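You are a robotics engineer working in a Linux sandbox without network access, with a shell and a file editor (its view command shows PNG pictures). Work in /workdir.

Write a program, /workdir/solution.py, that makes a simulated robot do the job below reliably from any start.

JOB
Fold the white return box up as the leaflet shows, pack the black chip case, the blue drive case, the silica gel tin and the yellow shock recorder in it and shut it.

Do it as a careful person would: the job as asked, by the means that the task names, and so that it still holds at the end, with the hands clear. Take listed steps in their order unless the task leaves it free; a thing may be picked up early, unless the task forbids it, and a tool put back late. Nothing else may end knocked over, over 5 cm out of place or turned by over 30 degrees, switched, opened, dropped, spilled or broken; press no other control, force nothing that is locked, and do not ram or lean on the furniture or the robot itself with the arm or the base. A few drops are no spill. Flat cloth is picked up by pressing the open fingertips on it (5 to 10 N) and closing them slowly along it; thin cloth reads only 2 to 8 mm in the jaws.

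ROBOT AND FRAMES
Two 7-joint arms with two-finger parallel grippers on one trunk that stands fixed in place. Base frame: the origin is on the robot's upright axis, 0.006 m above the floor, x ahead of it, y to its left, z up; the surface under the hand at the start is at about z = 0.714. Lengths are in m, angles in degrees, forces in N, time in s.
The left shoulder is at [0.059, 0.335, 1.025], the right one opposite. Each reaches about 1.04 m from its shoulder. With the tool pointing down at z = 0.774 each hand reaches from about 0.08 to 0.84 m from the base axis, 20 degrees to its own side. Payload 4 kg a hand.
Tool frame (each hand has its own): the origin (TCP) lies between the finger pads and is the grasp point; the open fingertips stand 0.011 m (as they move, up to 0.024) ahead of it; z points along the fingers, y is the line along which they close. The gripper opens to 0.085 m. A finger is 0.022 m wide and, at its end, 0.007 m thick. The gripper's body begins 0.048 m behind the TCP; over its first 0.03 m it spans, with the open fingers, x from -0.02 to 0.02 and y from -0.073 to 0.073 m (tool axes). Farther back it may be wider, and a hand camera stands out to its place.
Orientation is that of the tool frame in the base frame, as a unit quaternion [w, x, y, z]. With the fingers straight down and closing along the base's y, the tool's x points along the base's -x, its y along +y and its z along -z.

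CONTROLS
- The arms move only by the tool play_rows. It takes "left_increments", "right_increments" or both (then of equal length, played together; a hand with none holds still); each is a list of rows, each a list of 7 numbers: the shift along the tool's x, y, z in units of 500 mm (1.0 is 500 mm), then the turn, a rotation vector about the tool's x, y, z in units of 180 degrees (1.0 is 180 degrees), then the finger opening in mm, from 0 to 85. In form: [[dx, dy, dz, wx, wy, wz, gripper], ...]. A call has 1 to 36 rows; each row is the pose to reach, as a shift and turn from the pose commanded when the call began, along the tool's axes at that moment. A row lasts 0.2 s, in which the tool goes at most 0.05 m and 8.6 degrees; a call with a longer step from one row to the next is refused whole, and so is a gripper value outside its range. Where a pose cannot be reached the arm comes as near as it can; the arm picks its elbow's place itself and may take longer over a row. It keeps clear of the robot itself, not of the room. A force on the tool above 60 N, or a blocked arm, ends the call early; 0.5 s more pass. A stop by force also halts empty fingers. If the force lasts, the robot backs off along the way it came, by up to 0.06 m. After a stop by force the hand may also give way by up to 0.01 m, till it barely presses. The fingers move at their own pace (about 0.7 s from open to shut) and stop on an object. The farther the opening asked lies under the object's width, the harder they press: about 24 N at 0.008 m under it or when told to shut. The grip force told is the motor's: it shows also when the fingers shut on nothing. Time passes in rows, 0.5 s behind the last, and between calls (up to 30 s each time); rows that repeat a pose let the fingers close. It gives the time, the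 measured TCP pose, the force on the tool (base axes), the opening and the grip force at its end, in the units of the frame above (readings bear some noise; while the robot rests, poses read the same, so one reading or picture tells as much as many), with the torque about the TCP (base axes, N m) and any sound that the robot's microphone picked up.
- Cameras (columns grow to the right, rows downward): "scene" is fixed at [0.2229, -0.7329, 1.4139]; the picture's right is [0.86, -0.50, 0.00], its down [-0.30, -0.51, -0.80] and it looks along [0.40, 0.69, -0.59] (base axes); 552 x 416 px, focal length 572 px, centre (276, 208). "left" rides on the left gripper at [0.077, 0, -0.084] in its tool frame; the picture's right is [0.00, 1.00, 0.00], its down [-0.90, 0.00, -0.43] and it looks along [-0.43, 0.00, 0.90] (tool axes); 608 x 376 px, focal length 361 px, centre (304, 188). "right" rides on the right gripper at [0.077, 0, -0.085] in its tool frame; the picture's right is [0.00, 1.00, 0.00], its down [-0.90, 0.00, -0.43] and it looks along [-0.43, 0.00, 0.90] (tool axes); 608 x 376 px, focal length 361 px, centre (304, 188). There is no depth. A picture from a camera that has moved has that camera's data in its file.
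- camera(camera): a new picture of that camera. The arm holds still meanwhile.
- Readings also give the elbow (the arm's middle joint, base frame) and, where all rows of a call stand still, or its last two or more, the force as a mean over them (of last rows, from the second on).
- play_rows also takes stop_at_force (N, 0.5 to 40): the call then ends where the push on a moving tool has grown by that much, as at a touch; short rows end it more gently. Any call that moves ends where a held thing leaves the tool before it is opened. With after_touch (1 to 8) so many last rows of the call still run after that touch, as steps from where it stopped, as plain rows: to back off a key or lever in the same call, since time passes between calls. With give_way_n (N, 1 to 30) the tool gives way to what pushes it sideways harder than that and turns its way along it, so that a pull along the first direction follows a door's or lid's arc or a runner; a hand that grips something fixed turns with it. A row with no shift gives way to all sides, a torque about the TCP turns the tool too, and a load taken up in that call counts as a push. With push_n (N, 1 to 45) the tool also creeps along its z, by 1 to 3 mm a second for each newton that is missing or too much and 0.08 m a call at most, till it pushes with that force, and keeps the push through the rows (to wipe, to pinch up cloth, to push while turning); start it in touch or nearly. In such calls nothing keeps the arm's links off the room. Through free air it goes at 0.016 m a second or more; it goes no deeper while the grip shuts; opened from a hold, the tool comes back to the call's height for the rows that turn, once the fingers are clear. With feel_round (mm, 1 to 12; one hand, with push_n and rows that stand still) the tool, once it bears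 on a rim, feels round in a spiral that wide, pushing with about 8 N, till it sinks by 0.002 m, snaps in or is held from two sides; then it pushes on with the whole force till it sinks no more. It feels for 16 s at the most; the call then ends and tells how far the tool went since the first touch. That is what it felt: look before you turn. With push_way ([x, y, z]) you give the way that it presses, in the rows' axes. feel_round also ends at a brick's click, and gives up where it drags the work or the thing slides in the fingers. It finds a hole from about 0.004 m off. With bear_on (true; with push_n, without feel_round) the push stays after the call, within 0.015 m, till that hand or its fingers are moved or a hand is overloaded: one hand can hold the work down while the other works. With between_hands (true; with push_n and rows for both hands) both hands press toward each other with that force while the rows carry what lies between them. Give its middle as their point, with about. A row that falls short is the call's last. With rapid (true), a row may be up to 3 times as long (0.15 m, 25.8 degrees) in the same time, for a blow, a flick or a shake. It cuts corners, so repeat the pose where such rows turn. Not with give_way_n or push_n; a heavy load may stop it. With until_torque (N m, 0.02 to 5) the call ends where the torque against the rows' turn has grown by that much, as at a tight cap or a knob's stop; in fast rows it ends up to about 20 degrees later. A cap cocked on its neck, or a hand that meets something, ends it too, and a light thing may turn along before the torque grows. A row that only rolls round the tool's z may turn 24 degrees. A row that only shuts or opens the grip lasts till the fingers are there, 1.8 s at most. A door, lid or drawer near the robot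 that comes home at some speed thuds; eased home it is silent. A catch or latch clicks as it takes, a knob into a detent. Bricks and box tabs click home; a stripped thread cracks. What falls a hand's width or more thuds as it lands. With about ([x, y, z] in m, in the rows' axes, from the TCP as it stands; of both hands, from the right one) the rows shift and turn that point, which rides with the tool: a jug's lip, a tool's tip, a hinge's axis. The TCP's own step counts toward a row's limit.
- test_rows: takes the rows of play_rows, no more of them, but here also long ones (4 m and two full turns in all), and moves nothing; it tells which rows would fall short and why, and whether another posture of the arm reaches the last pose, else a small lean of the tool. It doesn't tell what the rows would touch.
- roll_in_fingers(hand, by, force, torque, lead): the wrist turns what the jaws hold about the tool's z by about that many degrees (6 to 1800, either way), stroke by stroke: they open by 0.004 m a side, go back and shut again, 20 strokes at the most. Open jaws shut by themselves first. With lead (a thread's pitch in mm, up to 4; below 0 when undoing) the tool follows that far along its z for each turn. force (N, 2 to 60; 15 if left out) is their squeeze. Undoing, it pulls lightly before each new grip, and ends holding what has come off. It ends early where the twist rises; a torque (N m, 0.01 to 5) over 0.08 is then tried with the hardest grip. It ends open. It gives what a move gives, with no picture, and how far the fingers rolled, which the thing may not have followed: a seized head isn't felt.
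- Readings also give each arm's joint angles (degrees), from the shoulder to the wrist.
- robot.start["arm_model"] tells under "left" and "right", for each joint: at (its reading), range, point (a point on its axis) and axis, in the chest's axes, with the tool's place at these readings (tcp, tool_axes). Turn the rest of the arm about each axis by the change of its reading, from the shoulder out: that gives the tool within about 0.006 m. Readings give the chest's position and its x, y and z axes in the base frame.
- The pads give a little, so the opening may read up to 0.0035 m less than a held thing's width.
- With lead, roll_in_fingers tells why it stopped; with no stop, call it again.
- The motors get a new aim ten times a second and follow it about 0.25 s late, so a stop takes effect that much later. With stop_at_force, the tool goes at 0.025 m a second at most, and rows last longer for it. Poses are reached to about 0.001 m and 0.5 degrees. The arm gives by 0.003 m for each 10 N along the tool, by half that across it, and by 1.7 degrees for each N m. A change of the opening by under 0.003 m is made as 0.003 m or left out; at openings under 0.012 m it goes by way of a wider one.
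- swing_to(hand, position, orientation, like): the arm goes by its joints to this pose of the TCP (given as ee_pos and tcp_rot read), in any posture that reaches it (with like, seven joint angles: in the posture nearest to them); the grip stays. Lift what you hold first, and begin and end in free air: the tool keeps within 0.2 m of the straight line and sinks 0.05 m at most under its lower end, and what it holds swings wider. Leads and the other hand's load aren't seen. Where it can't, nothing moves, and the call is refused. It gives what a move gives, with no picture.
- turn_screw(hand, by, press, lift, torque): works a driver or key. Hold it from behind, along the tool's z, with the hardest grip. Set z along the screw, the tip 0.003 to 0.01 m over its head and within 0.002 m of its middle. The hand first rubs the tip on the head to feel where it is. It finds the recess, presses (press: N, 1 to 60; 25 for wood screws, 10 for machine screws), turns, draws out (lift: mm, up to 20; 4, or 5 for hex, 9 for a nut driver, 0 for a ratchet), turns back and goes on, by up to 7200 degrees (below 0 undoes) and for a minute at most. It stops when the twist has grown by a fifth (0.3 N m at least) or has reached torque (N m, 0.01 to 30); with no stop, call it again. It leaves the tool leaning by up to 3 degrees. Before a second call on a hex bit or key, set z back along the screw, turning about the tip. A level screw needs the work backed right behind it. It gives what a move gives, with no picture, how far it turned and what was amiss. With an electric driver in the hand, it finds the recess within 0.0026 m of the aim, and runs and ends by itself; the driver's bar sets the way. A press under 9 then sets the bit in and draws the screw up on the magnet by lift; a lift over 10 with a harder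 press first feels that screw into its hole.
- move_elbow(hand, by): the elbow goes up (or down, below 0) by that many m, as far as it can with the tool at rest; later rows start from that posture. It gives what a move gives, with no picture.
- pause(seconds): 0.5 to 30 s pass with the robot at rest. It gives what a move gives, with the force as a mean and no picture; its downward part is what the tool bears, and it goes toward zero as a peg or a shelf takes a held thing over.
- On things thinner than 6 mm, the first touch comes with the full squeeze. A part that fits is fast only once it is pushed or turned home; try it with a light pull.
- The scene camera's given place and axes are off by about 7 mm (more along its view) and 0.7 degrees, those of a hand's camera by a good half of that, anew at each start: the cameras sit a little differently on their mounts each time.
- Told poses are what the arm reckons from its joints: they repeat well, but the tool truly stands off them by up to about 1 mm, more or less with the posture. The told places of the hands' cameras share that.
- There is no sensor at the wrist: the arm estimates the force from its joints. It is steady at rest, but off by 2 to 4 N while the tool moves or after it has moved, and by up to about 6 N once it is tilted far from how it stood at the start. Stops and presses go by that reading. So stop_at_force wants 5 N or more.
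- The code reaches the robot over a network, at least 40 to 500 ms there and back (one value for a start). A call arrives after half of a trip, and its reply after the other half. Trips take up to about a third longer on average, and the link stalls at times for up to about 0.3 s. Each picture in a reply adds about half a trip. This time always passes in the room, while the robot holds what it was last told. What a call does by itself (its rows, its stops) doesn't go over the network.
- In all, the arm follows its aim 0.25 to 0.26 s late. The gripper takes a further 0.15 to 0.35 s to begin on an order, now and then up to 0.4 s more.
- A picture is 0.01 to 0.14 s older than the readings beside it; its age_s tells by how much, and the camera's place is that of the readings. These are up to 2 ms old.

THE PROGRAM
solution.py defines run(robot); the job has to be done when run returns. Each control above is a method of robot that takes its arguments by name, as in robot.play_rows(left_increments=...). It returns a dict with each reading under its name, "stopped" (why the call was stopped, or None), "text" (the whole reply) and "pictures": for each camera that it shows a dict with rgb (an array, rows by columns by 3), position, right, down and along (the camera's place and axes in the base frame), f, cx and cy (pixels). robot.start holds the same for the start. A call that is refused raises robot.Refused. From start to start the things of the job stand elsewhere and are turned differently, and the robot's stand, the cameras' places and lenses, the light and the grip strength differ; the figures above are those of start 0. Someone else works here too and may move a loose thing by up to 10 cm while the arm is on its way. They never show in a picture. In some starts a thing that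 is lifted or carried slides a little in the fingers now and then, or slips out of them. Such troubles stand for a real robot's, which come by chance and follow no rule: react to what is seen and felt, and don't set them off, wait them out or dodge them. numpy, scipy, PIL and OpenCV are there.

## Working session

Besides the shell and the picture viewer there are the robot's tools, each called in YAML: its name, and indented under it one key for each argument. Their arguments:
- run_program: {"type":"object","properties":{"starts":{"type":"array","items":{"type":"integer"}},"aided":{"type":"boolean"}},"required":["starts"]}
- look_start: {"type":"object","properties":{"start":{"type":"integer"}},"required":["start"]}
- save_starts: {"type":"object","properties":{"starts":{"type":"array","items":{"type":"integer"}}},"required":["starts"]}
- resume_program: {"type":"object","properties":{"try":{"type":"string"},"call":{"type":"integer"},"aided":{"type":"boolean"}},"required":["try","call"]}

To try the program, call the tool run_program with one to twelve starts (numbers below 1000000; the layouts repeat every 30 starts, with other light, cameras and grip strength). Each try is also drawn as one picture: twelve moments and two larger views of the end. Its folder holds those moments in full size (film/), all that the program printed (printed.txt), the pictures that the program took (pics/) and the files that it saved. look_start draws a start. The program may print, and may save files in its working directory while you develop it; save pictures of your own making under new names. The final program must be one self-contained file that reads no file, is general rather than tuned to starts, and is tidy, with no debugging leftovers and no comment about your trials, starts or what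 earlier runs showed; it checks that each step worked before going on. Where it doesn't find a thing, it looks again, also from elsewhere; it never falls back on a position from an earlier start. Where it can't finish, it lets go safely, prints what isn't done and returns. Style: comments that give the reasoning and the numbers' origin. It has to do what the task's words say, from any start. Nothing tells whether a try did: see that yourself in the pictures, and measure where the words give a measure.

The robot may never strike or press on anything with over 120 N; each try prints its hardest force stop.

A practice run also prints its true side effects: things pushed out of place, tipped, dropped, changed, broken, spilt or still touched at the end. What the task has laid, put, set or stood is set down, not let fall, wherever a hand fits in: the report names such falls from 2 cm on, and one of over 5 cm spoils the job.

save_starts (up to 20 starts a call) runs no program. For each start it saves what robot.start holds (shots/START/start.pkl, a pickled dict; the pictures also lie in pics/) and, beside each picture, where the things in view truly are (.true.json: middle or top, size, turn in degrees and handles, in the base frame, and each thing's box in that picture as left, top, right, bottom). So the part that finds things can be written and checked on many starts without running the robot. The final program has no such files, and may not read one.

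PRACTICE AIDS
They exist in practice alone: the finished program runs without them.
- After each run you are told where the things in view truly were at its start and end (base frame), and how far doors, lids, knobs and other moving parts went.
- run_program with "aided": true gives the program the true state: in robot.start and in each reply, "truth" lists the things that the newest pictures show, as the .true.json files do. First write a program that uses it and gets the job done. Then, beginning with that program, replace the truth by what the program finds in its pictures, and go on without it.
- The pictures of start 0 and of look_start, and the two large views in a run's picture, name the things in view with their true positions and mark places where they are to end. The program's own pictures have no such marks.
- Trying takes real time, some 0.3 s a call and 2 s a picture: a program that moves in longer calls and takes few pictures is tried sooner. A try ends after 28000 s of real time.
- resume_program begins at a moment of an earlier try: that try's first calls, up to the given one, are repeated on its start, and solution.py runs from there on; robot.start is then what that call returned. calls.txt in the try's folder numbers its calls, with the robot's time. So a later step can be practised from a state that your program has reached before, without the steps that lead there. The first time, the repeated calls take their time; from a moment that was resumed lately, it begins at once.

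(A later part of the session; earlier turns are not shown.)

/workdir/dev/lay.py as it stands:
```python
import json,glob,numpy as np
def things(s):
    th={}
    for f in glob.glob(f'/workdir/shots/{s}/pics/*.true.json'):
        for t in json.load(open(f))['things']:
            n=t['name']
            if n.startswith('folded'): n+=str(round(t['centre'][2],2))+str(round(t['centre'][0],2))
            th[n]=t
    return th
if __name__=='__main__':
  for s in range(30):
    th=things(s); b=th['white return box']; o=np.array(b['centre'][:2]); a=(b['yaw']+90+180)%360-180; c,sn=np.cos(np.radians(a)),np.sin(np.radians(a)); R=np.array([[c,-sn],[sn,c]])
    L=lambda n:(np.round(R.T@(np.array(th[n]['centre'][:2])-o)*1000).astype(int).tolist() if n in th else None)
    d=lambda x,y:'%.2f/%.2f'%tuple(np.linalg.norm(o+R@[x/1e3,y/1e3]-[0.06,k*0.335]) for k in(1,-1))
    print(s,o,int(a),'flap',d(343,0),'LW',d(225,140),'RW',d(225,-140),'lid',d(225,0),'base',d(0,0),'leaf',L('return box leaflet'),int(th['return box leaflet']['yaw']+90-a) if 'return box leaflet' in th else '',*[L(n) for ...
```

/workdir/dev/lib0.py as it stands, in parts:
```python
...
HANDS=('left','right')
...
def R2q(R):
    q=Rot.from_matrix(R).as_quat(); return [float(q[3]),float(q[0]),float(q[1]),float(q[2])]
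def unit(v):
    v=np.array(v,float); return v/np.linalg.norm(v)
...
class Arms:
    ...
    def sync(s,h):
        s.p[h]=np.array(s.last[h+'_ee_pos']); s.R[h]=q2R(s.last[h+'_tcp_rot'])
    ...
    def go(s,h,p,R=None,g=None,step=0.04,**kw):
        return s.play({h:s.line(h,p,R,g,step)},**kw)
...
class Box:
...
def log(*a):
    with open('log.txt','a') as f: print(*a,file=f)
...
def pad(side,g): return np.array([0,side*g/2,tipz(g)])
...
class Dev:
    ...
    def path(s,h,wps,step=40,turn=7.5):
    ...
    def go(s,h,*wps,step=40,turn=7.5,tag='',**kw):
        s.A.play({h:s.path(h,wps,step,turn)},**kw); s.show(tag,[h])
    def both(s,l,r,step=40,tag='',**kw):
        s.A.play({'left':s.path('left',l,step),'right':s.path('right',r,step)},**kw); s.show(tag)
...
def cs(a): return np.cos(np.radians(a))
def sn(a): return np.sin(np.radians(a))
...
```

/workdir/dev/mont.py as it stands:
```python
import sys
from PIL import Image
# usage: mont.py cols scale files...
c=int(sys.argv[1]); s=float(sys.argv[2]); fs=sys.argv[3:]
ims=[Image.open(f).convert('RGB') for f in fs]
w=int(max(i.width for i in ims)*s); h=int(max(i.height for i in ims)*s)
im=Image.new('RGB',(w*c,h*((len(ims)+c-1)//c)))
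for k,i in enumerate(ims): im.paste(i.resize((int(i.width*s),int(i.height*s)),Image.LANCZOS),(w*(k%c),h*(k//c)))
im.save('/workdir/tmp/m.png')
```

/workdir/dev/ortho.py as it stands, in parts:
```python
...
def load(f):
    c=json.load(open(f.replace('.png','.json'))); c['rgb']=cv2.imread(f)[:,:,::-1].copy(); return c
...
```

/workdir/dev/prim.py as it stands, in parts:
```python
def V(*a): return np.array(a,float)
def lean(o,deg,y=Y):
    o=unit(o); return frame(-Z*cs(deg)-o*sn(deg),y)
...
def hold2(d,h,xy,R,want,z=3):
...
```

resume_program:
  try: "045_start7"
  call: 293
  aided: true

```text
start 7: the program ran to its end; ended at 602 s after 59 calls; force stops 0; side effects: none; picture: runs/048_start7/film.png
truly, at the start (base frame, m): white return box middle [0.472, -0.026, 0.712], turned -88.0 degrees; black chip case middle [0.285, -0.227, 0.719], turned 82.0 degrees; white return box inside top [0.474, -0.026, 0.713], turned -88.0 degrees; blue drive case middle [0.394, -0.236, 0.719], turned -150.0 degrees; silica gel tin middle [0.53, -0.228, 0.719], turned -90.0 degrees; yellow shock recorder middle [0.636, -0.23, 0.719], turned 154.0 degrees; folded blue t-shirt middle [0.446, -0.462, 0.74], turned -92.0 degrees; folded blue t-shirt middle [0.464, -0.458, 0.719], turned -95.0 degrees; white return box front wall middle [0.36, -0.03, 0.712], turned to -0.0 degrees (shut 90.0, open 0.0); white return box wall top middle [0.331, -0.031, 0.712], turned to -0.0 degrees (shut 90.0, open 0.0); white return box inner wall middle [0.302, -0.032, 0.712], turned to -0.0 degrees (shut 90.0, open 0.0); white return box left front ear middle [0.355, 0.097, 0.712], turned to -0.0 degrees (shut 90.0, open 0.0); white return box left side middle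 [0.467, 0.101, 0.712], turned to 0.0 degrees (shut 90.0, open 0.0); white return box right front ear middle [0.364, -0.157, 0.712], turned to -0.0 degrees (shut 90.0, open 0.0); return box leaflet middle [0.807, -0.439, 0.843], turned -96.0 degrees; white return box right side middle [0.476, -0.153, 0.712], turned to 0.0 degrees (shut 90.0, open 0.0)
truly, at the end (base frame, m): white return box middle [0.44, -0.021, 0.712], turned -81.0 degrees; white return box left side middle [0.423, 0.078, 0.738], turned to 91.4 degrees (shut 90.0, open 0.0); white return box left lid wing middle [0.428, 0.075, 0.74], turned to 90.7 degrees (shut 90.0, open 0.0); white return box right side middle [0.456, -0.121, 0.738], turned to 90.0 degrees (shut 90.0, open 0.0); white return box right lid wing middle [0.46, -0.116, 0.74], turned to 90.6 degrees (shut 90.0, open 0.0); white return box wall top middle [0.357, -0.035, 0.763], turned to 90.2 degrees (shut 90.0, open 0.0); white return box lid middle [0.446, -0.02, 0.76], turned to 94.6 degrees (shut 90.0, open 0.0); white return box inner wall middle [0.361, -0.034, 0.738], turned to 89.0 degrees (shut 90.0, open 0.0); white return box front wall middle [0.354, -0.035, 0.738], turned to 89.4 degrees (shut 90.0, open 0.0); white return box lid flap middle [0.365, -0.033, 0.735], turned to 85.1 degrees (shut 90.0, open 0.0); white return box back wall middle [0.526, -0.007, 0.738], turned to 87.7 degrees (shut 90.0, open 0.0); folded blue t-shirt middle [0.446, -0.462, 0.74], turned -92.0 degrees; folded blue t-shirt middle [0.464, -0.458, 0.719], turned -95.0 degrees
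truly, parts that move: white return box front wall turns from 90 (shut) to 0 (open) degrees: -0 at the start, -0 to 89.4 on the way, 89.4 at the end; white return box wall top turns from 90 (shut) to 0 (open) degrees: -0 at the start, -0 to 90.2 on the way, 90.2 at the end; white return box inner wall turns from 90 (shut) to 0 (open) degrees: -0 at the start, -0 to 89 on the way, 89 at the end; white return box left front ear turns from 90 (shut) to 0 (open) degrees: -0 at the start, -0 to 89.6 on the way, 89.6 at the end; white return box left side turns from 90 (shut) to 0 (open) degrees: 0 at the start, 0 to 91.4 on the way, 91.4 at the end; white return box right front ear turns from 90 (shut) to 0 (open) degrees: -0 at the start, -0 to -0 on the way, -0 at the end; white return box right side turns from 90 (shut) to 0 (open) degrees: 0 at the start, 0 to 90 on the way, 90 at the end; white return box left lid wing turns from 90 (shut) to 0 (open) degrees: 90.7 at the start, 90.7 to 90.7 on the way, 90.7 at the end
```

```bash
cd /workdir; cut -c1-220 runs/048_start7/log.txt; cd runs/048_start7/pics; python3 /workdir/dev/mont.py 2 0.8 $(ls *.png | tail -3)
```

```text
resume 548.5 548.5
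552s  r:[-83.9 0.6 152.7] F[0 0 0] g50 box[0 0 2]0/0 LW=91 FL=63 LS=91 LID=67 BW=91 WT=90 LFE=90 IW=89 FW=89 RW=91 RBE=95  
554s  r:[-84.0 -0.1 99.5] F[0 0 1] g50 RS=90  
{'FL': 63.5, 'LW': 90.7, 'LID': 66.9, 'BW': 90.6, 'RW': 90.6} ('[0 0 2]', 0.0)
556s  l:[55.8 75.2 101.8] F[0 1 -1] g0  
558s  l:[109.9 -0.3 43.9] F[1 -1 -1] g0  
559s  l:[92.4 -0.0 43.8] F[3 -0 -3] g0 box[-1 0 2]0/0 FL=66  
{'FL': 65.6, 'LW': 90.7, 'LID': 66.4, 'BW': 90.6, 'RW': 90.6} ('[-1 0 2]', 0.0)
561s  l:[91.2 -0.3 43.8] F[3 -0 -3] g0 r:[-82.3 0.2 94.3] F[-1 -0 2] g50 box[-2 0 2]0/0 FL=77  
562s  l:[90.8 0.2 43.9] F[3 -1 -2] g0 r:[-78.5 0.1 88.9] F[-2 -1 2] g50 box[-3 0 2]0/0 FL=88  
563s  l:[90.3 0.5 44.0] F[5 -1 -3] g0 r:[-74.5 -0.3 83.6] F[-4 -0 2] g50 FL=100 LID=69  
564s  l:[89.9 0.9 43.8] F[6 0 -3] g0 r:[-71.1 -0.0 82.6] F[-5 0 1] g51 FL=109  
566s  l:[89.4 0.9 43.8] F[5 0 -2] g0 r:[-72.2 -0.1 70.9] F[-3 0 3] g51 box[-4 1 2]0/0 FL=111 LID=73  
567s  l:[89.3 0.8 43.9] F[5 0 -2] g0 r:[-73.3 0.0 60.1] F[-2 -0 3] g50 LID=77  
568s  l:[89.2 0.6 43.9] F[5 0 -3] g0 r:[-74.5 -0.2 56.0] F[-3 0 2] g51 FL=110  
{'FL': 109.5, 'LW': 90.7, 'LID': 78.9, 'BW': 90.6, 'RW': 90.6} ('[-4 1 2]', 0.0)
570s  l:[89.7 0.7 43.8] F[6 0 -3] g0 r:[-72.2 -0.1 57.4] F[-6 0 1] g51 box[-4 1 2]1/0 FL=113  
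570s  l:[90.5 0.6 43.8] F[4 0 -2] g0 r:[-73.4 0.8 58.5] F[-3 1 2] g51 box[-3 1 2]0/0 FL=111 LID=80  
571s  l:[92.0 0.2 44.0] F[2 1 -1] g0 r:[-74.5 0.6 58.3] F[-3 2 3] g52 FL=108 BW=88 LID=84  
573s  l:[92.2 -0.0 43.9] F[3 0 -1] g0 r:[-76.1 0.5 58.8] F[-2 2 4] g52 FL=100 LID=86  
574s  l:[91.1 -0.1 44.0] F[2 0 -0] g0 r:[-77.8 -0.4 57.8] F[-1 -0 1] g50 box[-4 1 2]0/0 FL=89 LID=90  ['stopped in row 1 (right hand): the held thing left the tool; the commanded pose is now the measured one']
{'FL': 89.0, 'LW': 90.7, 'LID': 90.5, 'BW': 88.0, 'RW': 90.6} ('[-4 1 2]', 0.0)
575s  r:[-78.7 -0.0 57.8] F[1 1 1] g50 FL=88 LID=92  
{'FL': 87.5, 'LW': 90.7, 'LID': 92.3, 'BW': 87.9, 'RW': 90.6} ('[-4 1 2]', 0.0)
576s  r:[-79.0 -0.7 57.6] F[-0 1 1] g50 FL=85 LID=94  
{'FL': 85.3, 'LW': 90.7, 'LID': 94.5, 'BW': 87.8, 'RW': 90.6} ('[-4 1 2]', 0.0)
577s  r:[-76.6 0.6 59.1] F[-0 1 5] g50  
{'FL': 85.1, 'LW': 90.7, 'LID': 94.6, 'BW': 87.7, 'RW': 90.6} ('[-4 1 2]', 0.0)
581s wait  
583s  r:[-78.8 0.0 80.1] F[1 1 -2] g50  
{'FL': 85.1, 'LW': 90.7, 'LID': 94.6, 'BW': 87.7, 'RW': 90.6} ('[-4 1 2]', 0.0)
585s  l:[109.9 0.1 44.7] F[2 -1 0] g0  
{'FL': 85.1, 'LW': 90.7, 'LID': 94.6, 'BW': 87.7, 'RW': 90.6} ('[-4 1 2]', 0.0)
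588s  r:[-100.4 -200.4 149.8] F[-1 3 -1] g50  
590s  l:[-0.3 198.9 150.5] F[1 -0 -1] g0  
{'FL': 85.1, 'LW': 90.7, 'LID': 94.6, 'BW': 87.7, 'RW': 90.6} ('[-4 1 2]', 0.0)
601s wait RBE=90  
{'FL': 85.1, 'LW': 90.7, 'LID': 94.6, 'BW': 87.7, 'RW': 90.6} ('[-4 1 2]', 0.0)
```

View /workdir/tmp/m.png

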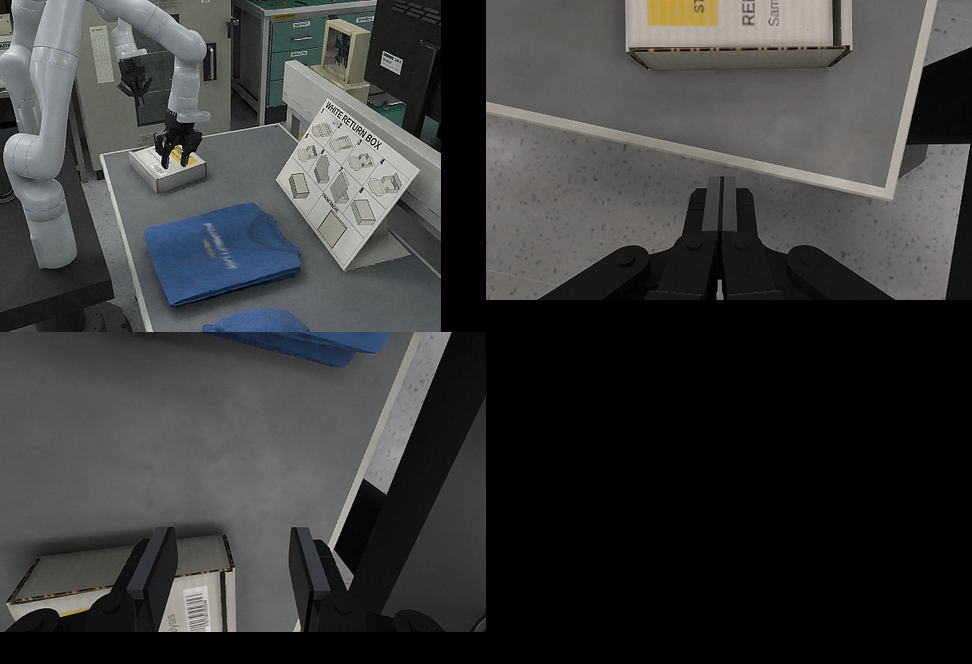

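```bash
cd /workdir; python3 - <<'E'
import sys; sys.path.insert(0,'dev')
from lay import *
for s in range(30):
    th=things(s); b=th['white return box']; o=np.array(b['centre'][:2]); a=(b['yaw']+90+180)%360-180; c,sn=np.cos(np.radians(a)),np.sin(np.radians(a)); R=np.array([[c,-sn],[sn,c]])
    L=lambda n:(','.join(map(str,np.round(R.T@(np.array(th[n]['centre'][:2])-o)*1000).astype(int))) if n in th else None)
    print(s,'%.2f %.2f'%tuple(o),int(a),'bear',int(np.degrees(np.arctan2(o[1],o[0]))),'leaf',L('return box leaflet'),'|',*[L(n) for n in('black chip case','blue drive case','silica gel tin','yellow shock recorder')])
E
cat dev/top.py
```

```text
0 0.49 0.12 20 bear 13 leaf None | -262,-60 -163,-140 -80,-189 19,-222
1 0.49 0.10 14 bear 11 leaf None | -192,-160 -86,-189 168,-156 84,-188
2 0.46 0.09 -18 bear 11 leaf None | -74,-212 16,-203 132,-192 196,-182
3 0.45 0.24 -10 bear 28 leaf None | -114,-288 -33,-232 48,-204 217,-206
4 0.53 0.10 -5 bear 11 leaf None | -125,-227 -16,-225 137,-212 220,-207
5 0.50 0.04 55 bear 4 leaf None | -143,-204 -15,-213 83,-285 212,-200
6 0.57 0.09 -9 bear 9 leaf 321,-403 | -219,-142 128,-194 -107,-232 8,-211
7 0.47 -0.03 2 bear -3 leaf 320,-424 | -194,-194 -85,-207 51,-204 157,-210
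8 0.54 -0.03 5 bear -3 leaf None | -297,8 -218,-162 -56,-198 38,-210
9 0.56 0.11 -2 bear 11 leaf None | -213,-153 -200,-228 -86,-245 101,-219
10 0.54 0.11 -11 bear 11 leaf None | -124,-246 -43,-249 73,-240 -175,-165
11 0.57 0.10 26 bear 10 leaf None | -296,-124 -254,-63 -50,-196 43,-275
12 0.55 0.10 40 bear 9 leaf None | -192,-169 -130,-204 9,-230 118,-300
13 0.50 -0.00 61 bear 0 leaf None | -105,-230 -14,-240 81,-253 183,-252
14 0.39 0.09 -10 bear 13 leaf None | 17,-264 240,-167 333,-109 122,-210
15 0.62 0.10 66 bear 8 leaf None | -224,-139 -133,-193 -43,-201 54,-208
16 0.50 0.07 21 bear 8 leaf None | 51,-196 -49,-198 224,-208 141,-202
17 0.47 0.13 12 bear 15 leaf None | -112,-218 -19,-256 74,-229 147,-223
18 0.42 0.10 11 bear 13 leaf None | -48,-223 43,-212 133,-243 224,-191
19 0.56 0.11 25 bear 11 leaf None | -177,-205 -75,-234 13,-216 138,-221
20 0.57 0.12 39 bear 11 leaf None | -176,-205 37,-250 -51,-222 123,-267
21 0.45 0.12 25 bear 15 leaf None | -218,-160 -115,-208 132,-310 59,-277
22 0.40 0.24 24 bear 30 leaf None | -33,-214 255,-207 58,-217 176,-220
23 0.45 0.09 2 bear 11 leaf None | -46,-217 90,-229 -124,-202 180,-195
24 0.54 0.07 67 bear 7 leaf None | -207,-167 -93,-191 -24,-206 101,-215
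25 0.47 0.09 25 bear 11 leaf None | -162,-219 -61,-210 83,-241 204,-208
26 0.41 0.08 17 bear 11 leaf None | -134,-203 -19,-223 73,-239 177,-232
27 0.54 0.14 33 bear 14 leaf None | -260,-91 -182,-154 -59,-212 16,-252
28 0.51 0.15 15 bear 16 leaf None | -192,-145 -70,-199 63,-235 136,-263
29 0.49 0.04 66 bear 4 leaf None | -46,-213 -124,-215 -187,-134 175,-230
import sys,pickle,numpy as np,cv2
sys.path.insert(0,'dev')
from lay import things
def ortho(c,z,x0,x1,y0,y1,res):
    xs=np.arange(x1,x0,-res); ys=np.arange(y1,y0,-res)
    P=np.stack([*np.meshgrid(xs,ys,indexing='ij'),np.full((len(xs),len(ys)),z)],-1)-np.array(c['position'])
    d=P@np.array(c['along']); u=c['f']*(P@np.array(c['right']))/d+c['cx']; v=c['f']*(P@np.array(c['down']))/d+c['cy']
    u[d<=0]=-9
    im=cv2.remap(c['rgb'],u.astype('f4'),v.astype('f4'),cv2.INTER_LINEAR)
    H,W=c['rgb'].shape[:2]
    return im,(u>=0)&(u<W-1)&(v>=0)&(v<H-1),v
out=[]
for s in map(int,sys.argv[1:]):
    st=pickle.load(open(f'shots/{s}/start.pkl','rb')); z=things(s)['white return box']['centre'][2]
    im,m,_=ortho(st['pictures']['scene'],z,0,1.1,-0.5,0.7,0.003)
    for h in('right','left'):
        a,m,v=ortho(st['pictures'][h],z,0,1.1,-0.5,0.7,0.003); m&=v<290; im[m]=a[m]
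    for k in(1,-1): cv2.circle(im,(int((0.7-k*0.335)/0.003),int((1.1-0.06)/0.003)),int(0.735/0.003),(0,255,0) if k>0 else (255,0,0),1)
    cv2.putText(im,str(s),(5,20),0,0.7,(255,255,0),2); out.append(im)
rows=[np.hstack(out[i:i+4]) for i in range(0,len(out),4)]
cv2.imwrite('tmp/m.png',np.vstack(rows)[...,::-1])
```

```bash
cd /workdir; python3 dev/top.py 2 3 5 8 11 14 15 22 24 27 29 13; python3 - <<'E'
import pickle,numpy as np
np.set_printoptions(precision=4,suppress=True,linewidth=200)
st=pickle.load(open('shots/0/start.pkl','rb'))
print(st.keys())
for h in('left','right'):
    for k,v in st['arm_model'][h].items(): print(h,k,np.round(np.array(v,float),4).tolist())
for s in range(30):
    st=pickle.load(open(f'shots/{s}/start.pkl','rb')); print(s,np.round(st['left_joint angles']).astype(int),np.round(st['right_joint angles']).astype(int),np.round(st['left_ee_pos'],2),np.round(st['right_ee_pos'],2))
E
```

```text
dict_keys(['stopped', 'text', 't', 'left_ee_pos', 'left_tcp_rot', 'left_wrist_force', 'left_torque', 'left_gripper_width', 'left_finger_force', 'left_joint angles', 'left_elbow', 'right_ee_pos', 'right_tcp_rot', 'right_wrist_force', 'right_torque', 'right_gripper_width', 'right_finger_force', 'right_joint angles', 'right_elbow', 'chest position', 'chest axes', 'pictures', 'arm_model'])
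left at [-9.17, 28.51, -43.88, 76.67, 19.49, 82.33, 146.27]
left range [[-175.0, 175.0], [-126.0, 126.0], [-175.0, 175.0], [2.0, 145.0], [-175.0, 175.0], [-117.0, 117.0], [-175.0, 175.0]]
left point [[0.06, 0.33, -0.1284], [0.0591, 0.3353, 0.0], [0.1573, 0.3576, 0.1849], [0.2533, 0.3685, 0.3718], [0.4221, 0.2487, 0.3464], [0.5093, 0.1903, 0.3324], [0.5094, 0.19, 0.1649]]
left axis [[0.0, 0.0, -1.0], [-0.1594, 0.9872, 0.0], [0.4713, 0.0761, 0.8787], [0.4863, 0.8087, -0.3309], [0.8246, -0.55, -0.1323], [0.5549, 0.8319, -0.0002], [0.0008, -0.0008, -1.0]]
left slides [0.0, 0.0, 0.0, 0.0, 0.0, 0.0, 0.0]
left tcp [0.5095, 0.1899, 0.0229]
left tool_axes [[-1.0, -0.0005, -0.0008], [-0.0005, 1.0, -0.0008], [0.0008, -0.0008, -1.0]]
right at [-18.31, 32.47, -58.84, 79.77, 27.63, 82.81, 140.19]
right range [[-175.0, 175.0], [-126.0, 126.0], [-175.0, 175.0], [2.0, 145.0], [-175.0, 175.0], [-117.0, 117.0], [-175.0, 175.0]]
right point [[0.06, -0.33, -0.1284], [0.0583, -0.3351, 0.0], [0.1635, -0.3766, 0.1775], [0.2674, -0.4075, 0.3579], [0.4231, -0.2707, 0.3351], [0.5038, -0.2033, 0.322], [0.504, -0.2032, 0.1545]]
right axis [[0.0, 0.0, 1.0], [0.3141, 0.9494, 0.0], [-0.5096, 0.1686, -0.8437], [-0.5229, 0.7181, 0.4593], [-0.7629, -0.6346, 0.1236], [-0.6396, 0.7687, -0.001], [-0.0018, -0.0002, 1.0]]
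right slides [0.0, 0.0, 0.0, 0.0, 0.0, 0.0, 0.0]
right tcp [0.5043, -0.2031, 0.0125]
right tool_axes [[-1.0, 0.0008, -0.0018], [0.0008, 1.0, 0.0002], [0.0018, 0.0002, -1.0]]
0 [ -9  28 -44  77  20  82 146] [-18  32 -59  80  28  83 140] [0.51 0.19 1.05] [ 0.5  -0.2   1.04]
1 [ -6  29 -42  75  19  82 146] [-19  19 -56  89  16  81 142] [0.51 0.18 1.04] [ 0.42 -0.18  1.07]
2 [-12  32 -50  81  24  78 141] [-39  32 -78  86  32  87 141] [0.51 0.18 1.01] [ 0.47 -0.28  1.06]
3 [-41  37 -68  87  34  79 151] [ 14  22 -24  78   9  82 141] [0.51 0.34 1.  ] [ 0.45 -0.1   1.06]
4 [-21  27 -50  88  21  75 148] [-13  32 -48  86  24  73 142] [0.49 0.24 1.01] [ 0.51 -0.2   0.99]
5 [ -9  35 -49  82  27  75 138] [-18  31 -52  87  25  74 143] [0.52 0.17 0.99] [ 0.5  -0.21  0.99]
6 [-16  39 -45  76  28  76 150] [-32  41 -64  80  37  80 148] [0.57 0.25 0.97] [ 0.55 -0.31  0.99]
7 [ 31  26 -24  87  11  69 123] [  23   35   57   90  -31   71 -141] [ 0.38 -0.01  0.98] [ 0.52 -0.43  0.95]
8 [  1  37 -40  79  24  73 138] [  37   28   76   88  -27   85 -140] [0.53 0.13 0.96] [ 0.47 -0.41  1.05]
9 [-16  24 -43  84  16  78 152] [-22  34 -63  84  30  80 138] [0.49 0.23 1.04] [ 0.5  -0.22  1.02]
10 [  1  21 -38  85  13  78 140] [-39  35 -81  88  35  86 138] [0.44 0.13 1.05] [ 0.47 -0.28  1.05]
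11 [-11  28 -42  83  19  77 148] [-37  34 -77  86  33  87 140] [0.5  0.2  1.02] [ 0.47 -0.27  1.05]
12 [-17  37 -50  83  28  73 145] [-20  42 -58  83  36  75 139] [0.54 0.23 0.97] [ 0.55 -0.23  0.95]
13 [  1  36 -38  81  23  71 139] [-38  39 -82  90  39  85 134] [0.53 0.13 0.95] [ 0.47 -0.27  1.03]
14 [ -6  29 -41  76  18  81 146] [-16  33 -50  89  26  70 141] [0.51 0.18 1.04] [ 0.5  -0.21  0.97]
15 [-18  28 -49  86  21  77 148] [-23  30 -61  80  26  85 143] [0.49 0.23 1.02] [ 0.49 -0.23  1.06]
16 [-25  32 -66  80  29  86 141] [-10  31 -50  76  23  83 142] [0.49 0.23 1.06] [ 0.51 -0.18  1.04]
17 [-13  34 -51  84  27  75 140] [ -8  30 -43  78  20  80 145] [0.51 0.19 0.99] [ 0.51 -0.18  1.03]
18 [ -7  36 -46  84  26  71 138] [-21  30 -54  88  24  74 145] [0.52 0.16 0.96] [ 0.49 -0.23  1.  ]
19 [-11  33 -47  86  25  71 141] [-19  30 -53  85  24  78 144] [0.51 0.19 0.97] [ 0.5  -0.22  1.02]
20 [ -6  32 -40  84  21  72 144] [ -2  32 -38  78  19  77 144] [0.51 0.18 0.98] [ 0.52 -0.16  1.01]
21 [ -2  31 -39  74  20  81 144] [ -6  29 -42  76  19  81 146] [0.52 0.15 1.03] [ 0.51 -0.18  1.04]
22 [  14   36   50   83  -28   74 -141] [ 36  17  -8  89   2  74 135] [0.54 0.46 0.96] [ 0.37 -0.05  1.03]
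23 [  0  33 -40  74  20  80 142] [-40  35 -81  88  34  87 139] [0.52 0.14 1.02] [ 0.47 -0.28  1.05]
24 [-15  28 -47  84  21  76 147] [-26  31 -64  83  28  83 142] [0.5  0.21 1.02] [ 0.49 -0.24  1.04]
25 [  6  16 -24  88   6  77 149] [-20  45 -58  75  38  80 143] [0.43 0.16 1.05] [ 0.58 -0.24  0.96]
26 [-15  40 -43  77  27  73 150] [-26  44 -62  79  38  80 144] [0.58 0.25 0.95] [ 0.56 -0.28  0.97]
27 [-13  32 -50  81  24  78 142] [-10  37 -43  80  26  73 144] [0.51 0.19 1.02] [ 0.55 -0.2   0.96]
28 [  2  16 -30  88   8  78 147] [ -3  31 -38  80  19  76 144] [0.43 0.16 1.06] [ 0.52 -0.17  1.  ]
29 [ -2  32 -42  74  21  82 142] [-18  29 -54  80  23  83 145] [0.52 0.15 1.03] [ 0.5  -0.21  1.05]
```

View /workdir/tmp/m.png

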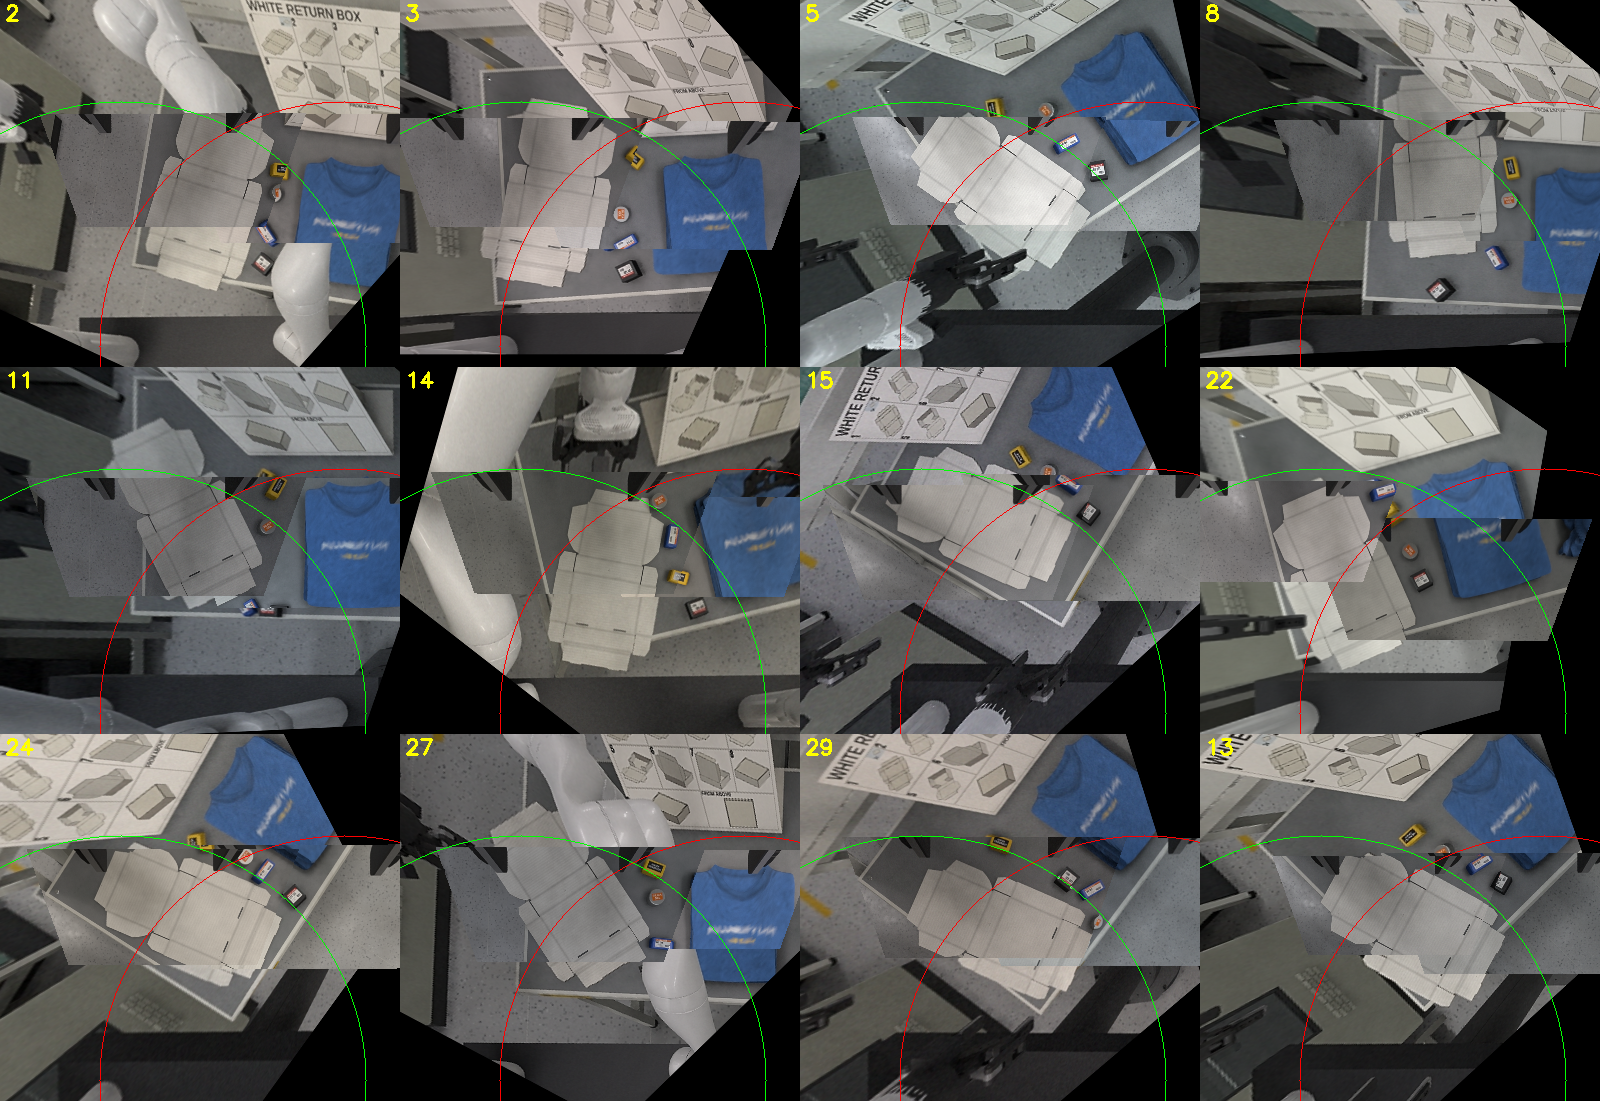

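```bash
cd /workdir; for r in runs/0{2,3}*_start7; do echo -n "$r: $(head -1 $r/log.txt | cut -c1-20) .. $(grep -E '^[0-9]+s' $r/log.txt | tail -1 | cut -c1-5); "; done; echo; cut -c1-330 runs/041_start1/log.txt | head -14
```

```text
runs/020_start7: resume 155.7 155.7 .. 191s ; runs/021_start7: resume 178.6 178.6 .. 193s ; runs/022_start7: resume 178.6 178.6 .. 195s ; runs/023_start7: resume 83.7 83.7 .. 188s ; runs/024_start7: 4s  l:[0.7 24.8 18.4 .. 150s ; runs/025_start7: resume 149.8 149.8 .. 174s ; runs/026_start7: resume 149.8 149.8 .. 159s ; runs/027_start7: resume 142.5 142.5 .. 169s ; runs/028_start7: resume 142.5 142.5 .. 160s ; runs/029_start7: resume 142.5 142.5 .. 201s ; runs/030_start7: resume 201.3 201.3 .. 242s ; runs/031_start7: resume 223.3 223.5 .. 258s ; runs/032_start7: resume 223.3 223.5 .. 255s ; runs/033_start7: resume 255.1 255.3 .. 359s ; runs/034_start7: resume 255.1 255.3 .. 341s ; runs/035_start7: resume 315.3 315.3 .. 360s ; runs/036_start7: resume 255.1 255.3 .. 414s ; runs/037_start7: resume 394.2 394.2 .. 442s ; runs/038_start7: resume 442.5 442.5 .. 487s ; runs/039_start7: resume 442.5 442.5 .. 565s ; 
2s  l:[-0.2 199.8 200.2] F[-1 1 -0] g85 box[0 0 1]0/0  
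OUT OF REACH ['right hand out of reach, approached as far as the arm can: row 13 (row 13: joint 7 at its end (1 is at the shoulder); short by 0.006 m and 2.0 degrees)']
```

```bash
cd /workdir; (cut -c1-150 runs/024_start7/log.txt | grep -v "^[0-9]*s  [lr]:\[[-0-9. ]*\] F\[[-0-9 ]*\] g[0-9]* *$" | sed -n '1,24p;44,70p'; echo; cut -c1-150 runs/029_start7/log.txt| head -30; echo; cut -c1-150 runs/030_start7/log.txt | head -14; echo; cut -c1-170 runs/032_start7/log.txt;  cut -c1-170 runs/036_start7/log.txt | head -5); cat dev/e17.py | head -30
```

```text
4s  l:[0.7 24.8 18.4] F[-1 2 0] g0 box[0 0 2]0/0  
5s hold l:[0.5 25.1 6.8] F[-6 5 26] g0  
6s hold l:[0.5 25.0 6.7] F[-3 6 28] g0  
11s scoop r:[-0.1 -151.3 1.3] F[-2 -12 3] g32  
13s lift r:[-0.2 -139.8 32.4] F[-1 -12 1] g32 RS=38  
15s rest r:[-0.5 -160.7 2.1] F[1 1 2] g30 RS=9  
18s  r:[0.0 -107.3 43.2] F[1 -5 -1] g31 RS=84  
20s  r:[1.2 -68.7 25.5] F[-3 -10 20] g32 RS=144 RBE=-19 RFE=-19  
30s wait box[-0 -1 2]0/0 RS=155 RBE=-60 RFE=-60  
33s done r:[-0.1 -133.3 66.3] F[1 1 -2] g30 RS=92 RBE=-32 RFE=-32  
38s  l:[0.6 199.0 150.5] F[0 -0 -0] g0 box[0 2 2]0/0  
44s hold r:[0.2 -24.9 6.5] F[-5 -3 24] g0  
45s hold r:[0.3 -24.8 6.5] F[-2 -3 27] g0  
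50s  l:[0.1 157.4 9.5] F[-0 0 -0] g30 box[0 0 2]0/0  
52s scoop l:[0.1 151.4 1.5] F[1 11 4] g32  
54s lift l:[0.2 140.6 31.6] F[-1 12 5] g32 LS=37  
56s rest l:[0.7 160.7 2.1] F[2 1 1] g30 LS=8  
58s  l:[0.3 107.1 42.8] F[1 4 1] g30 LS=84  
61s  l:[0.1 66.9 25.9] F[-5 10 22] g32 LS=146 LBE=-21 LFE=-21  
71s wait LS=157 LBE=-66 LFE=-66  
73s done l:[0.3 132.8 66.0] F[3 -2 -1] g30 LS=93 LBE=-36 LFE=-36  
78s ear l:[-127.2 76.2 14.4] F[1 2 0] g0 box[0 1 2]0/0 LFE=47  
80s ear l:[-61.7 62.2 14.4] F[1 -0 1] g0 LFE=137 LS=89  
82s wait  
142s rest r:[-201.4 0.0 1.7] F[1 -0 1] g30 IW=5 WT=2  
145s  r:[-146.4 -0.1 43.4] F[-5 -1 -0] g30 IW=25 WT=40 FW=14  
148s  r:[-128.4 -0.1 41.1] F[-5 0 1] g31 IW=23 WT=77 FW=10  
150s done r:[-193.0 -0.4 52.1] F[1 0 -1] g30 IW=10 WT=37 FW=1  

resume 142.5 142.5
145s  r:[-173.9 -0.6 28.8] F[-8 -0 1] g31 box[0 0 2]0/0 IW=24 WT=20 LBE=76 FW=4 LS=87 LFE=76 RFE=78 RBE=76 RS=87  
148s  r:[-65.7 -0.3 87.0] F[-4 0 1] g30 IW=17 WT=16 LS=82 FW=91 LFE=92 RFE=92 RS=83  
157s wait  
159s  r:[-149.9 0.0 68.6] F[1 -1 -1] g30 IW=10 WT=7 FW=51 LFE=81 RFE=82  
160s  r:[-155.5 0.5 115.5] F[1 -0 -1] g30  
162s  r:[-75.4 -135.6 34.1] F[-0 1 0] g0  
163s push r:[-75.7 -113.0 35.0] F[-1 -9 1] g0 RFE=89 RS=92  
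167s wait box[0 1 2]0/0  
168s  r:[-75.4 -135.3 34.7] F[0 2 -1] g0  
169s  r:[-76.0 -135.5 114.6] F[1 1 -2] g0  
171s  r:[-89.6 63.5 114.7] F[1 -0 -1] g0  
172s  r:[-89.6 62.4 59.8] F[1 2 0] g0  
174s ear down r:[-87.4 56.2 49.2] F[2 0 4] g0 FW=45 LS=86  
178s wait LFE=83  
178s  r:[-88.7 55.6 69.9] F[1 2 -0] g0  
179s  r:[-88.9 55.7 115.7] F[1 1 -2] g0  
182s  r:[-147.7 -54.4 67.9] F[-5 2 6] g0 IW=40 WT=26 FW=17 LFE=76  
184s  r:[-64.1 -55.7 83.0] F[-2 -1 2] g0 IW=32 WT=19 LS=82 FW=86 RS=90 LFE=89  
186s  r:[-50.5 -55.0 67.9] F[-2 0 6] g0 IW=44 WT=32 FW=90 LFE=93  
186s  r:[-47.6 -55.1 56.3] F[-3 -1 7] g0 WT=52 LFE=96  
187s  r:[-45.4 -54.4 49.7] F[-0 1 6] g0 WT=65 LS=86  
188s  r:[-47.8 -54.2 40.1] F[2 0 6] g0 IW=43 WT=84 LS=89 LFE=93  
189s  r:[-48.7 -54.5 33.1] F[3 2 6] g0 WT=97 FW=88 LFE=90  
191s  l:[47.0 25.0 10.5] F[2 0 -2] g0  
194s  l:[0.5 180.3 120.3] F[0 1 1] g0 box[-1 1 2]0/0 IW=41  
200s  l:[0.5 180.2 120.0] F[1 -1 -2] g0 box[-2 1 2]0/0  
201s  l:[-58.7 55.1 74.7] F[1 -2 0] g70  
201s  l:[-58.7 55.1 74.7] F[1 -2 0] g70 r:[-49.2 -54.4 32.7] F[3 2 6] g0  

resume 201.3 201.3
203s  l:[-60.0 55.2 9.8] F[2 0 1] g70 box[0 0 2]0/0 LFE=90 RFE=90 IW=40 FW=88 WT=97 LS=90 RS=90 RBE=76 LBE=76  
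205s  l:[-62.0 55.6 9.9] F[1 -0 0] g52 box[1 -1 2]-1/0  
206s  l:[-68.0 54.8 7.8] F[2 -0 1] g42 box[-1 -2 2]-1/0 IW=45  
208s  l:[-74.1 55.6 7.8] F[2 -1 0] g28 box[0 0 3]0/0 IW=61  ['stopped in row 5 (left hand): the held thing left the tool; the commanded pose is now th
210s  r:[-40.1 -180.1 130.1] F[1 1 -1] g0  
211s  l:[-78.3 54.7 8.3] F[2 -1 1] g24 box[-2 0 3]0/1 IW=75 WT=88  
213s  l:[-80.8 54.6 8.1] F[0 -2 2] g20 box[-2 0 3]1/1 IW=88 WT=80  
214s  l:[-83.9 54.9 8.2] F[1 -1 -0] g12 box[-1 0 3]1/1 IW=106 WT=70  
217s wait box[-1 0 3]0/0 IW=108 FW=90  
219s  l:[-83.6 54.9 8.1] F[1 -1 -0] g40 box[-1 0 2]0/0  
220s  l:[-83.5 55.0 108.1] F[1 -1 2] g40  
223s wait  
226s  l:[230.0 24.4 18.3] F[2 -1 -1] g0  

resume 223.3 223.5
226s  l:[-83.4 54.5 10.2] F[0 1 2] g40 box[0 0 2]0/0 LFE=90 IW=108 FW=90 WT=70 LS=90 RS=90 LBE=76 RBE=76  
[89.8, 69.8, 108.2] 0.1 0.0403
227s  l:[-82.5 55.5 10.5] F[1 0 1] g20  
[89.8, 69.8, 108.2] 0.0 0.0204
229s  l:[-82.5 55.5 10.4] F[1 0 1] g11  
[89.8, 69.7, 108.4] 10.4 0.0107
230s  l:[-82.6 55.5 10.3] F[1 1 2] g9 box[1 -1 2]0/0  
[90.0, 70.7, 109.5] 19.2 0.0092
231s  l:[-82.6 55.5 10.2] F[1 0 2] g9  
[90.0, 70.7, 109.4] 19.5 0.0092
234s wait box[-0 -1 2]0/0  
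[90.0, 70.8, 109.3]
235s  l:[-82.5 55.5 10.2] F[-1 2 13] g9 box[1 -1 2]0/0  
[89.9, 71.1, 109.0] 19.6 0.0092
236s  l:[-82.7 55.3 9.0] F[-2 5 22] g9 IW=101 WT=79  
[89.7, 79.0, 101.4] 20.0 0.0092
238s  l:[-83.0 54.9 9.0] F[1 0 2] g9 box[-0 -1 2]0/0  
239s  r:[-82.9 -54.3 62.1] F[-0 1 0] g0  
240s  r:[-82.3 -54.8 56.8] F[-2 -1 12] g0  
[89.8, 80.0, 100.5]
242s  r:[-82.0 -54.8 56.6] F[-4 -2 24] g0  ['heard: click, click']
[90.1, 80.0, 100.4]
243s  r:[-81.8 -54.8 56.4] F[-6 -3 33] g0  
[90.3, 80.4, 100.1]
243s  r:[-82.2 -54.7 61.4] F[-0 2 -2] g0 IW=100 WT=81  
246s  r:[-0.1 -199.8 149.8] F[0 1 -0] g0  
248s  l:[-83.0 55.0 9.2] F[1 0 1] g40  
250s  l:[-83.2 55.3 108.8] F[1 -1 0] g40  
255s wait  
[89.5, 80.9, 98.2]
resume 255.1 255.3
258s  r:[-82.5 -19.2 62.6] F[-0 1 -0] g0 box[0 0 2]0/0 WT=81 IW=98 FW=90 LFE=90 RS=90 LS=90 RBE=76 LBE=76  
260s  r:[-80.4 -19.2 53.0] F[-5 -4 28] g0 WT=93 IW=86  
260s  r:[-82.8 -19.0 62.3] F[0 0 -2] g0 box[-1 0 2]0/0  
263s  l:[0.5 250.3 149.5] F[1 1 0] g40  
def main(robot):
    d=Dev(robot)
    d.go('left',[0,200,200])
    hold2(d,'right',(30,-25),lean(-Y,22,-X),[0,0,20])
    p=d.B.L(d.A.p['right']+d.A.R['right']@d.off['right']/1000)
    for k in (10,20,30): d.go('right',p+[k,0,0],step=4,tag='drag')
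    hold2(d,'right',(30,-25),lean(-Y,22,-X),[0,-4,30]); d.cam('scene'); rebase(d)
    fold2(d,'left',(0,101.5),Y,51.2,150,Y,dwell=10,inter=12)
    d.wait(10)
```

```bash
mkdir -p /workdir/src; cd /workdir; cat > dev/c1.py <<'E'
def tool(cam,lean=(0,0)):
    l=np.array([*lean,0.]); a=np.linalg.norm(l)
    z=-Z*cs(a)-(l/a*sn(a) if a else 0); y=unit(np.cross(z,cam)); return np.c_[np.cross(y,z),y,z]
def main(robot):
    B=Box(robot.start['truth']); out=[robot.start]
    for h,k,y in(('left',1,0.22),('right',-1,-0.10)):
        R=tool(-k*Y,(0,k*25)); p=V(0.53,y,1.27)-R@[0.077,0,-0.084]
        try: r=robot.swing_to(hand=h,position=p.tolist(),orientation=R2q(R),like=[-20,25,-50,65,20,80,50])
        except robot.Refused as e: log('refused',e); return
        log(r['t'],r[h+'_joint angles'],r['stopped'])
    def shot(h,r):
        c=robot.camera(camera=h); c['read']={k:x for k,x in r.items() if k not in('pictures','truth')}; out.append(c)
    for h in HANDS: shot(h,r)
    shot('scene',r)
    d=Dev(robot); d.A.last=r
    for h in HANDS: d.A.sync(h)
    d.B=Box(robot.start['truth']); d.B.R=np.eye(3); d.B.a=0
    d.both([([0,120,170],tool(X),85,pad(0,0))],[([0,-120,170],tool(X,(-10,0)),85,pad(0,0))] if B.o[0]<0.55 else [([-60,-120,170],tool(X,(-10,0)),85,pad(0,0))])
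    for h in HANDS: shot(h,d.A.last); log(d.A.last[h+'_joint angles'])
    pickle.dump(out,open('data.pkl','wb'))
    t=robot.test_rows(left_increments=[[0,0,0,0,0,0.5,85],[0,0,0,0,0,0.99,85],[0,0,0,0,0,-0.5,85],[1.5,0,0,0,0,0,85]]); log(t)
    t=robot.test_rows(left_increments=[[0,0,0,0,0,0.2,85]]); log(t)
    t=robot.test_rows(left_increments=[[0,0.1*k,0,0,0,0,85] for k in range(1,6)]); log(t)
    d.go('right',[-50,-250,170])
    d.B=Box(robot.start['truth'])
    hold2(d,'left',(0,25),lean(Y,22,-X),[0,0,10]); hold2(d,'left',(0,25),lean(Y,22,-X),[0,4,30])
E
cat dev/lib0.py dev/prim.py dev/c1.py > solution.py
```

```text
(no output)
```

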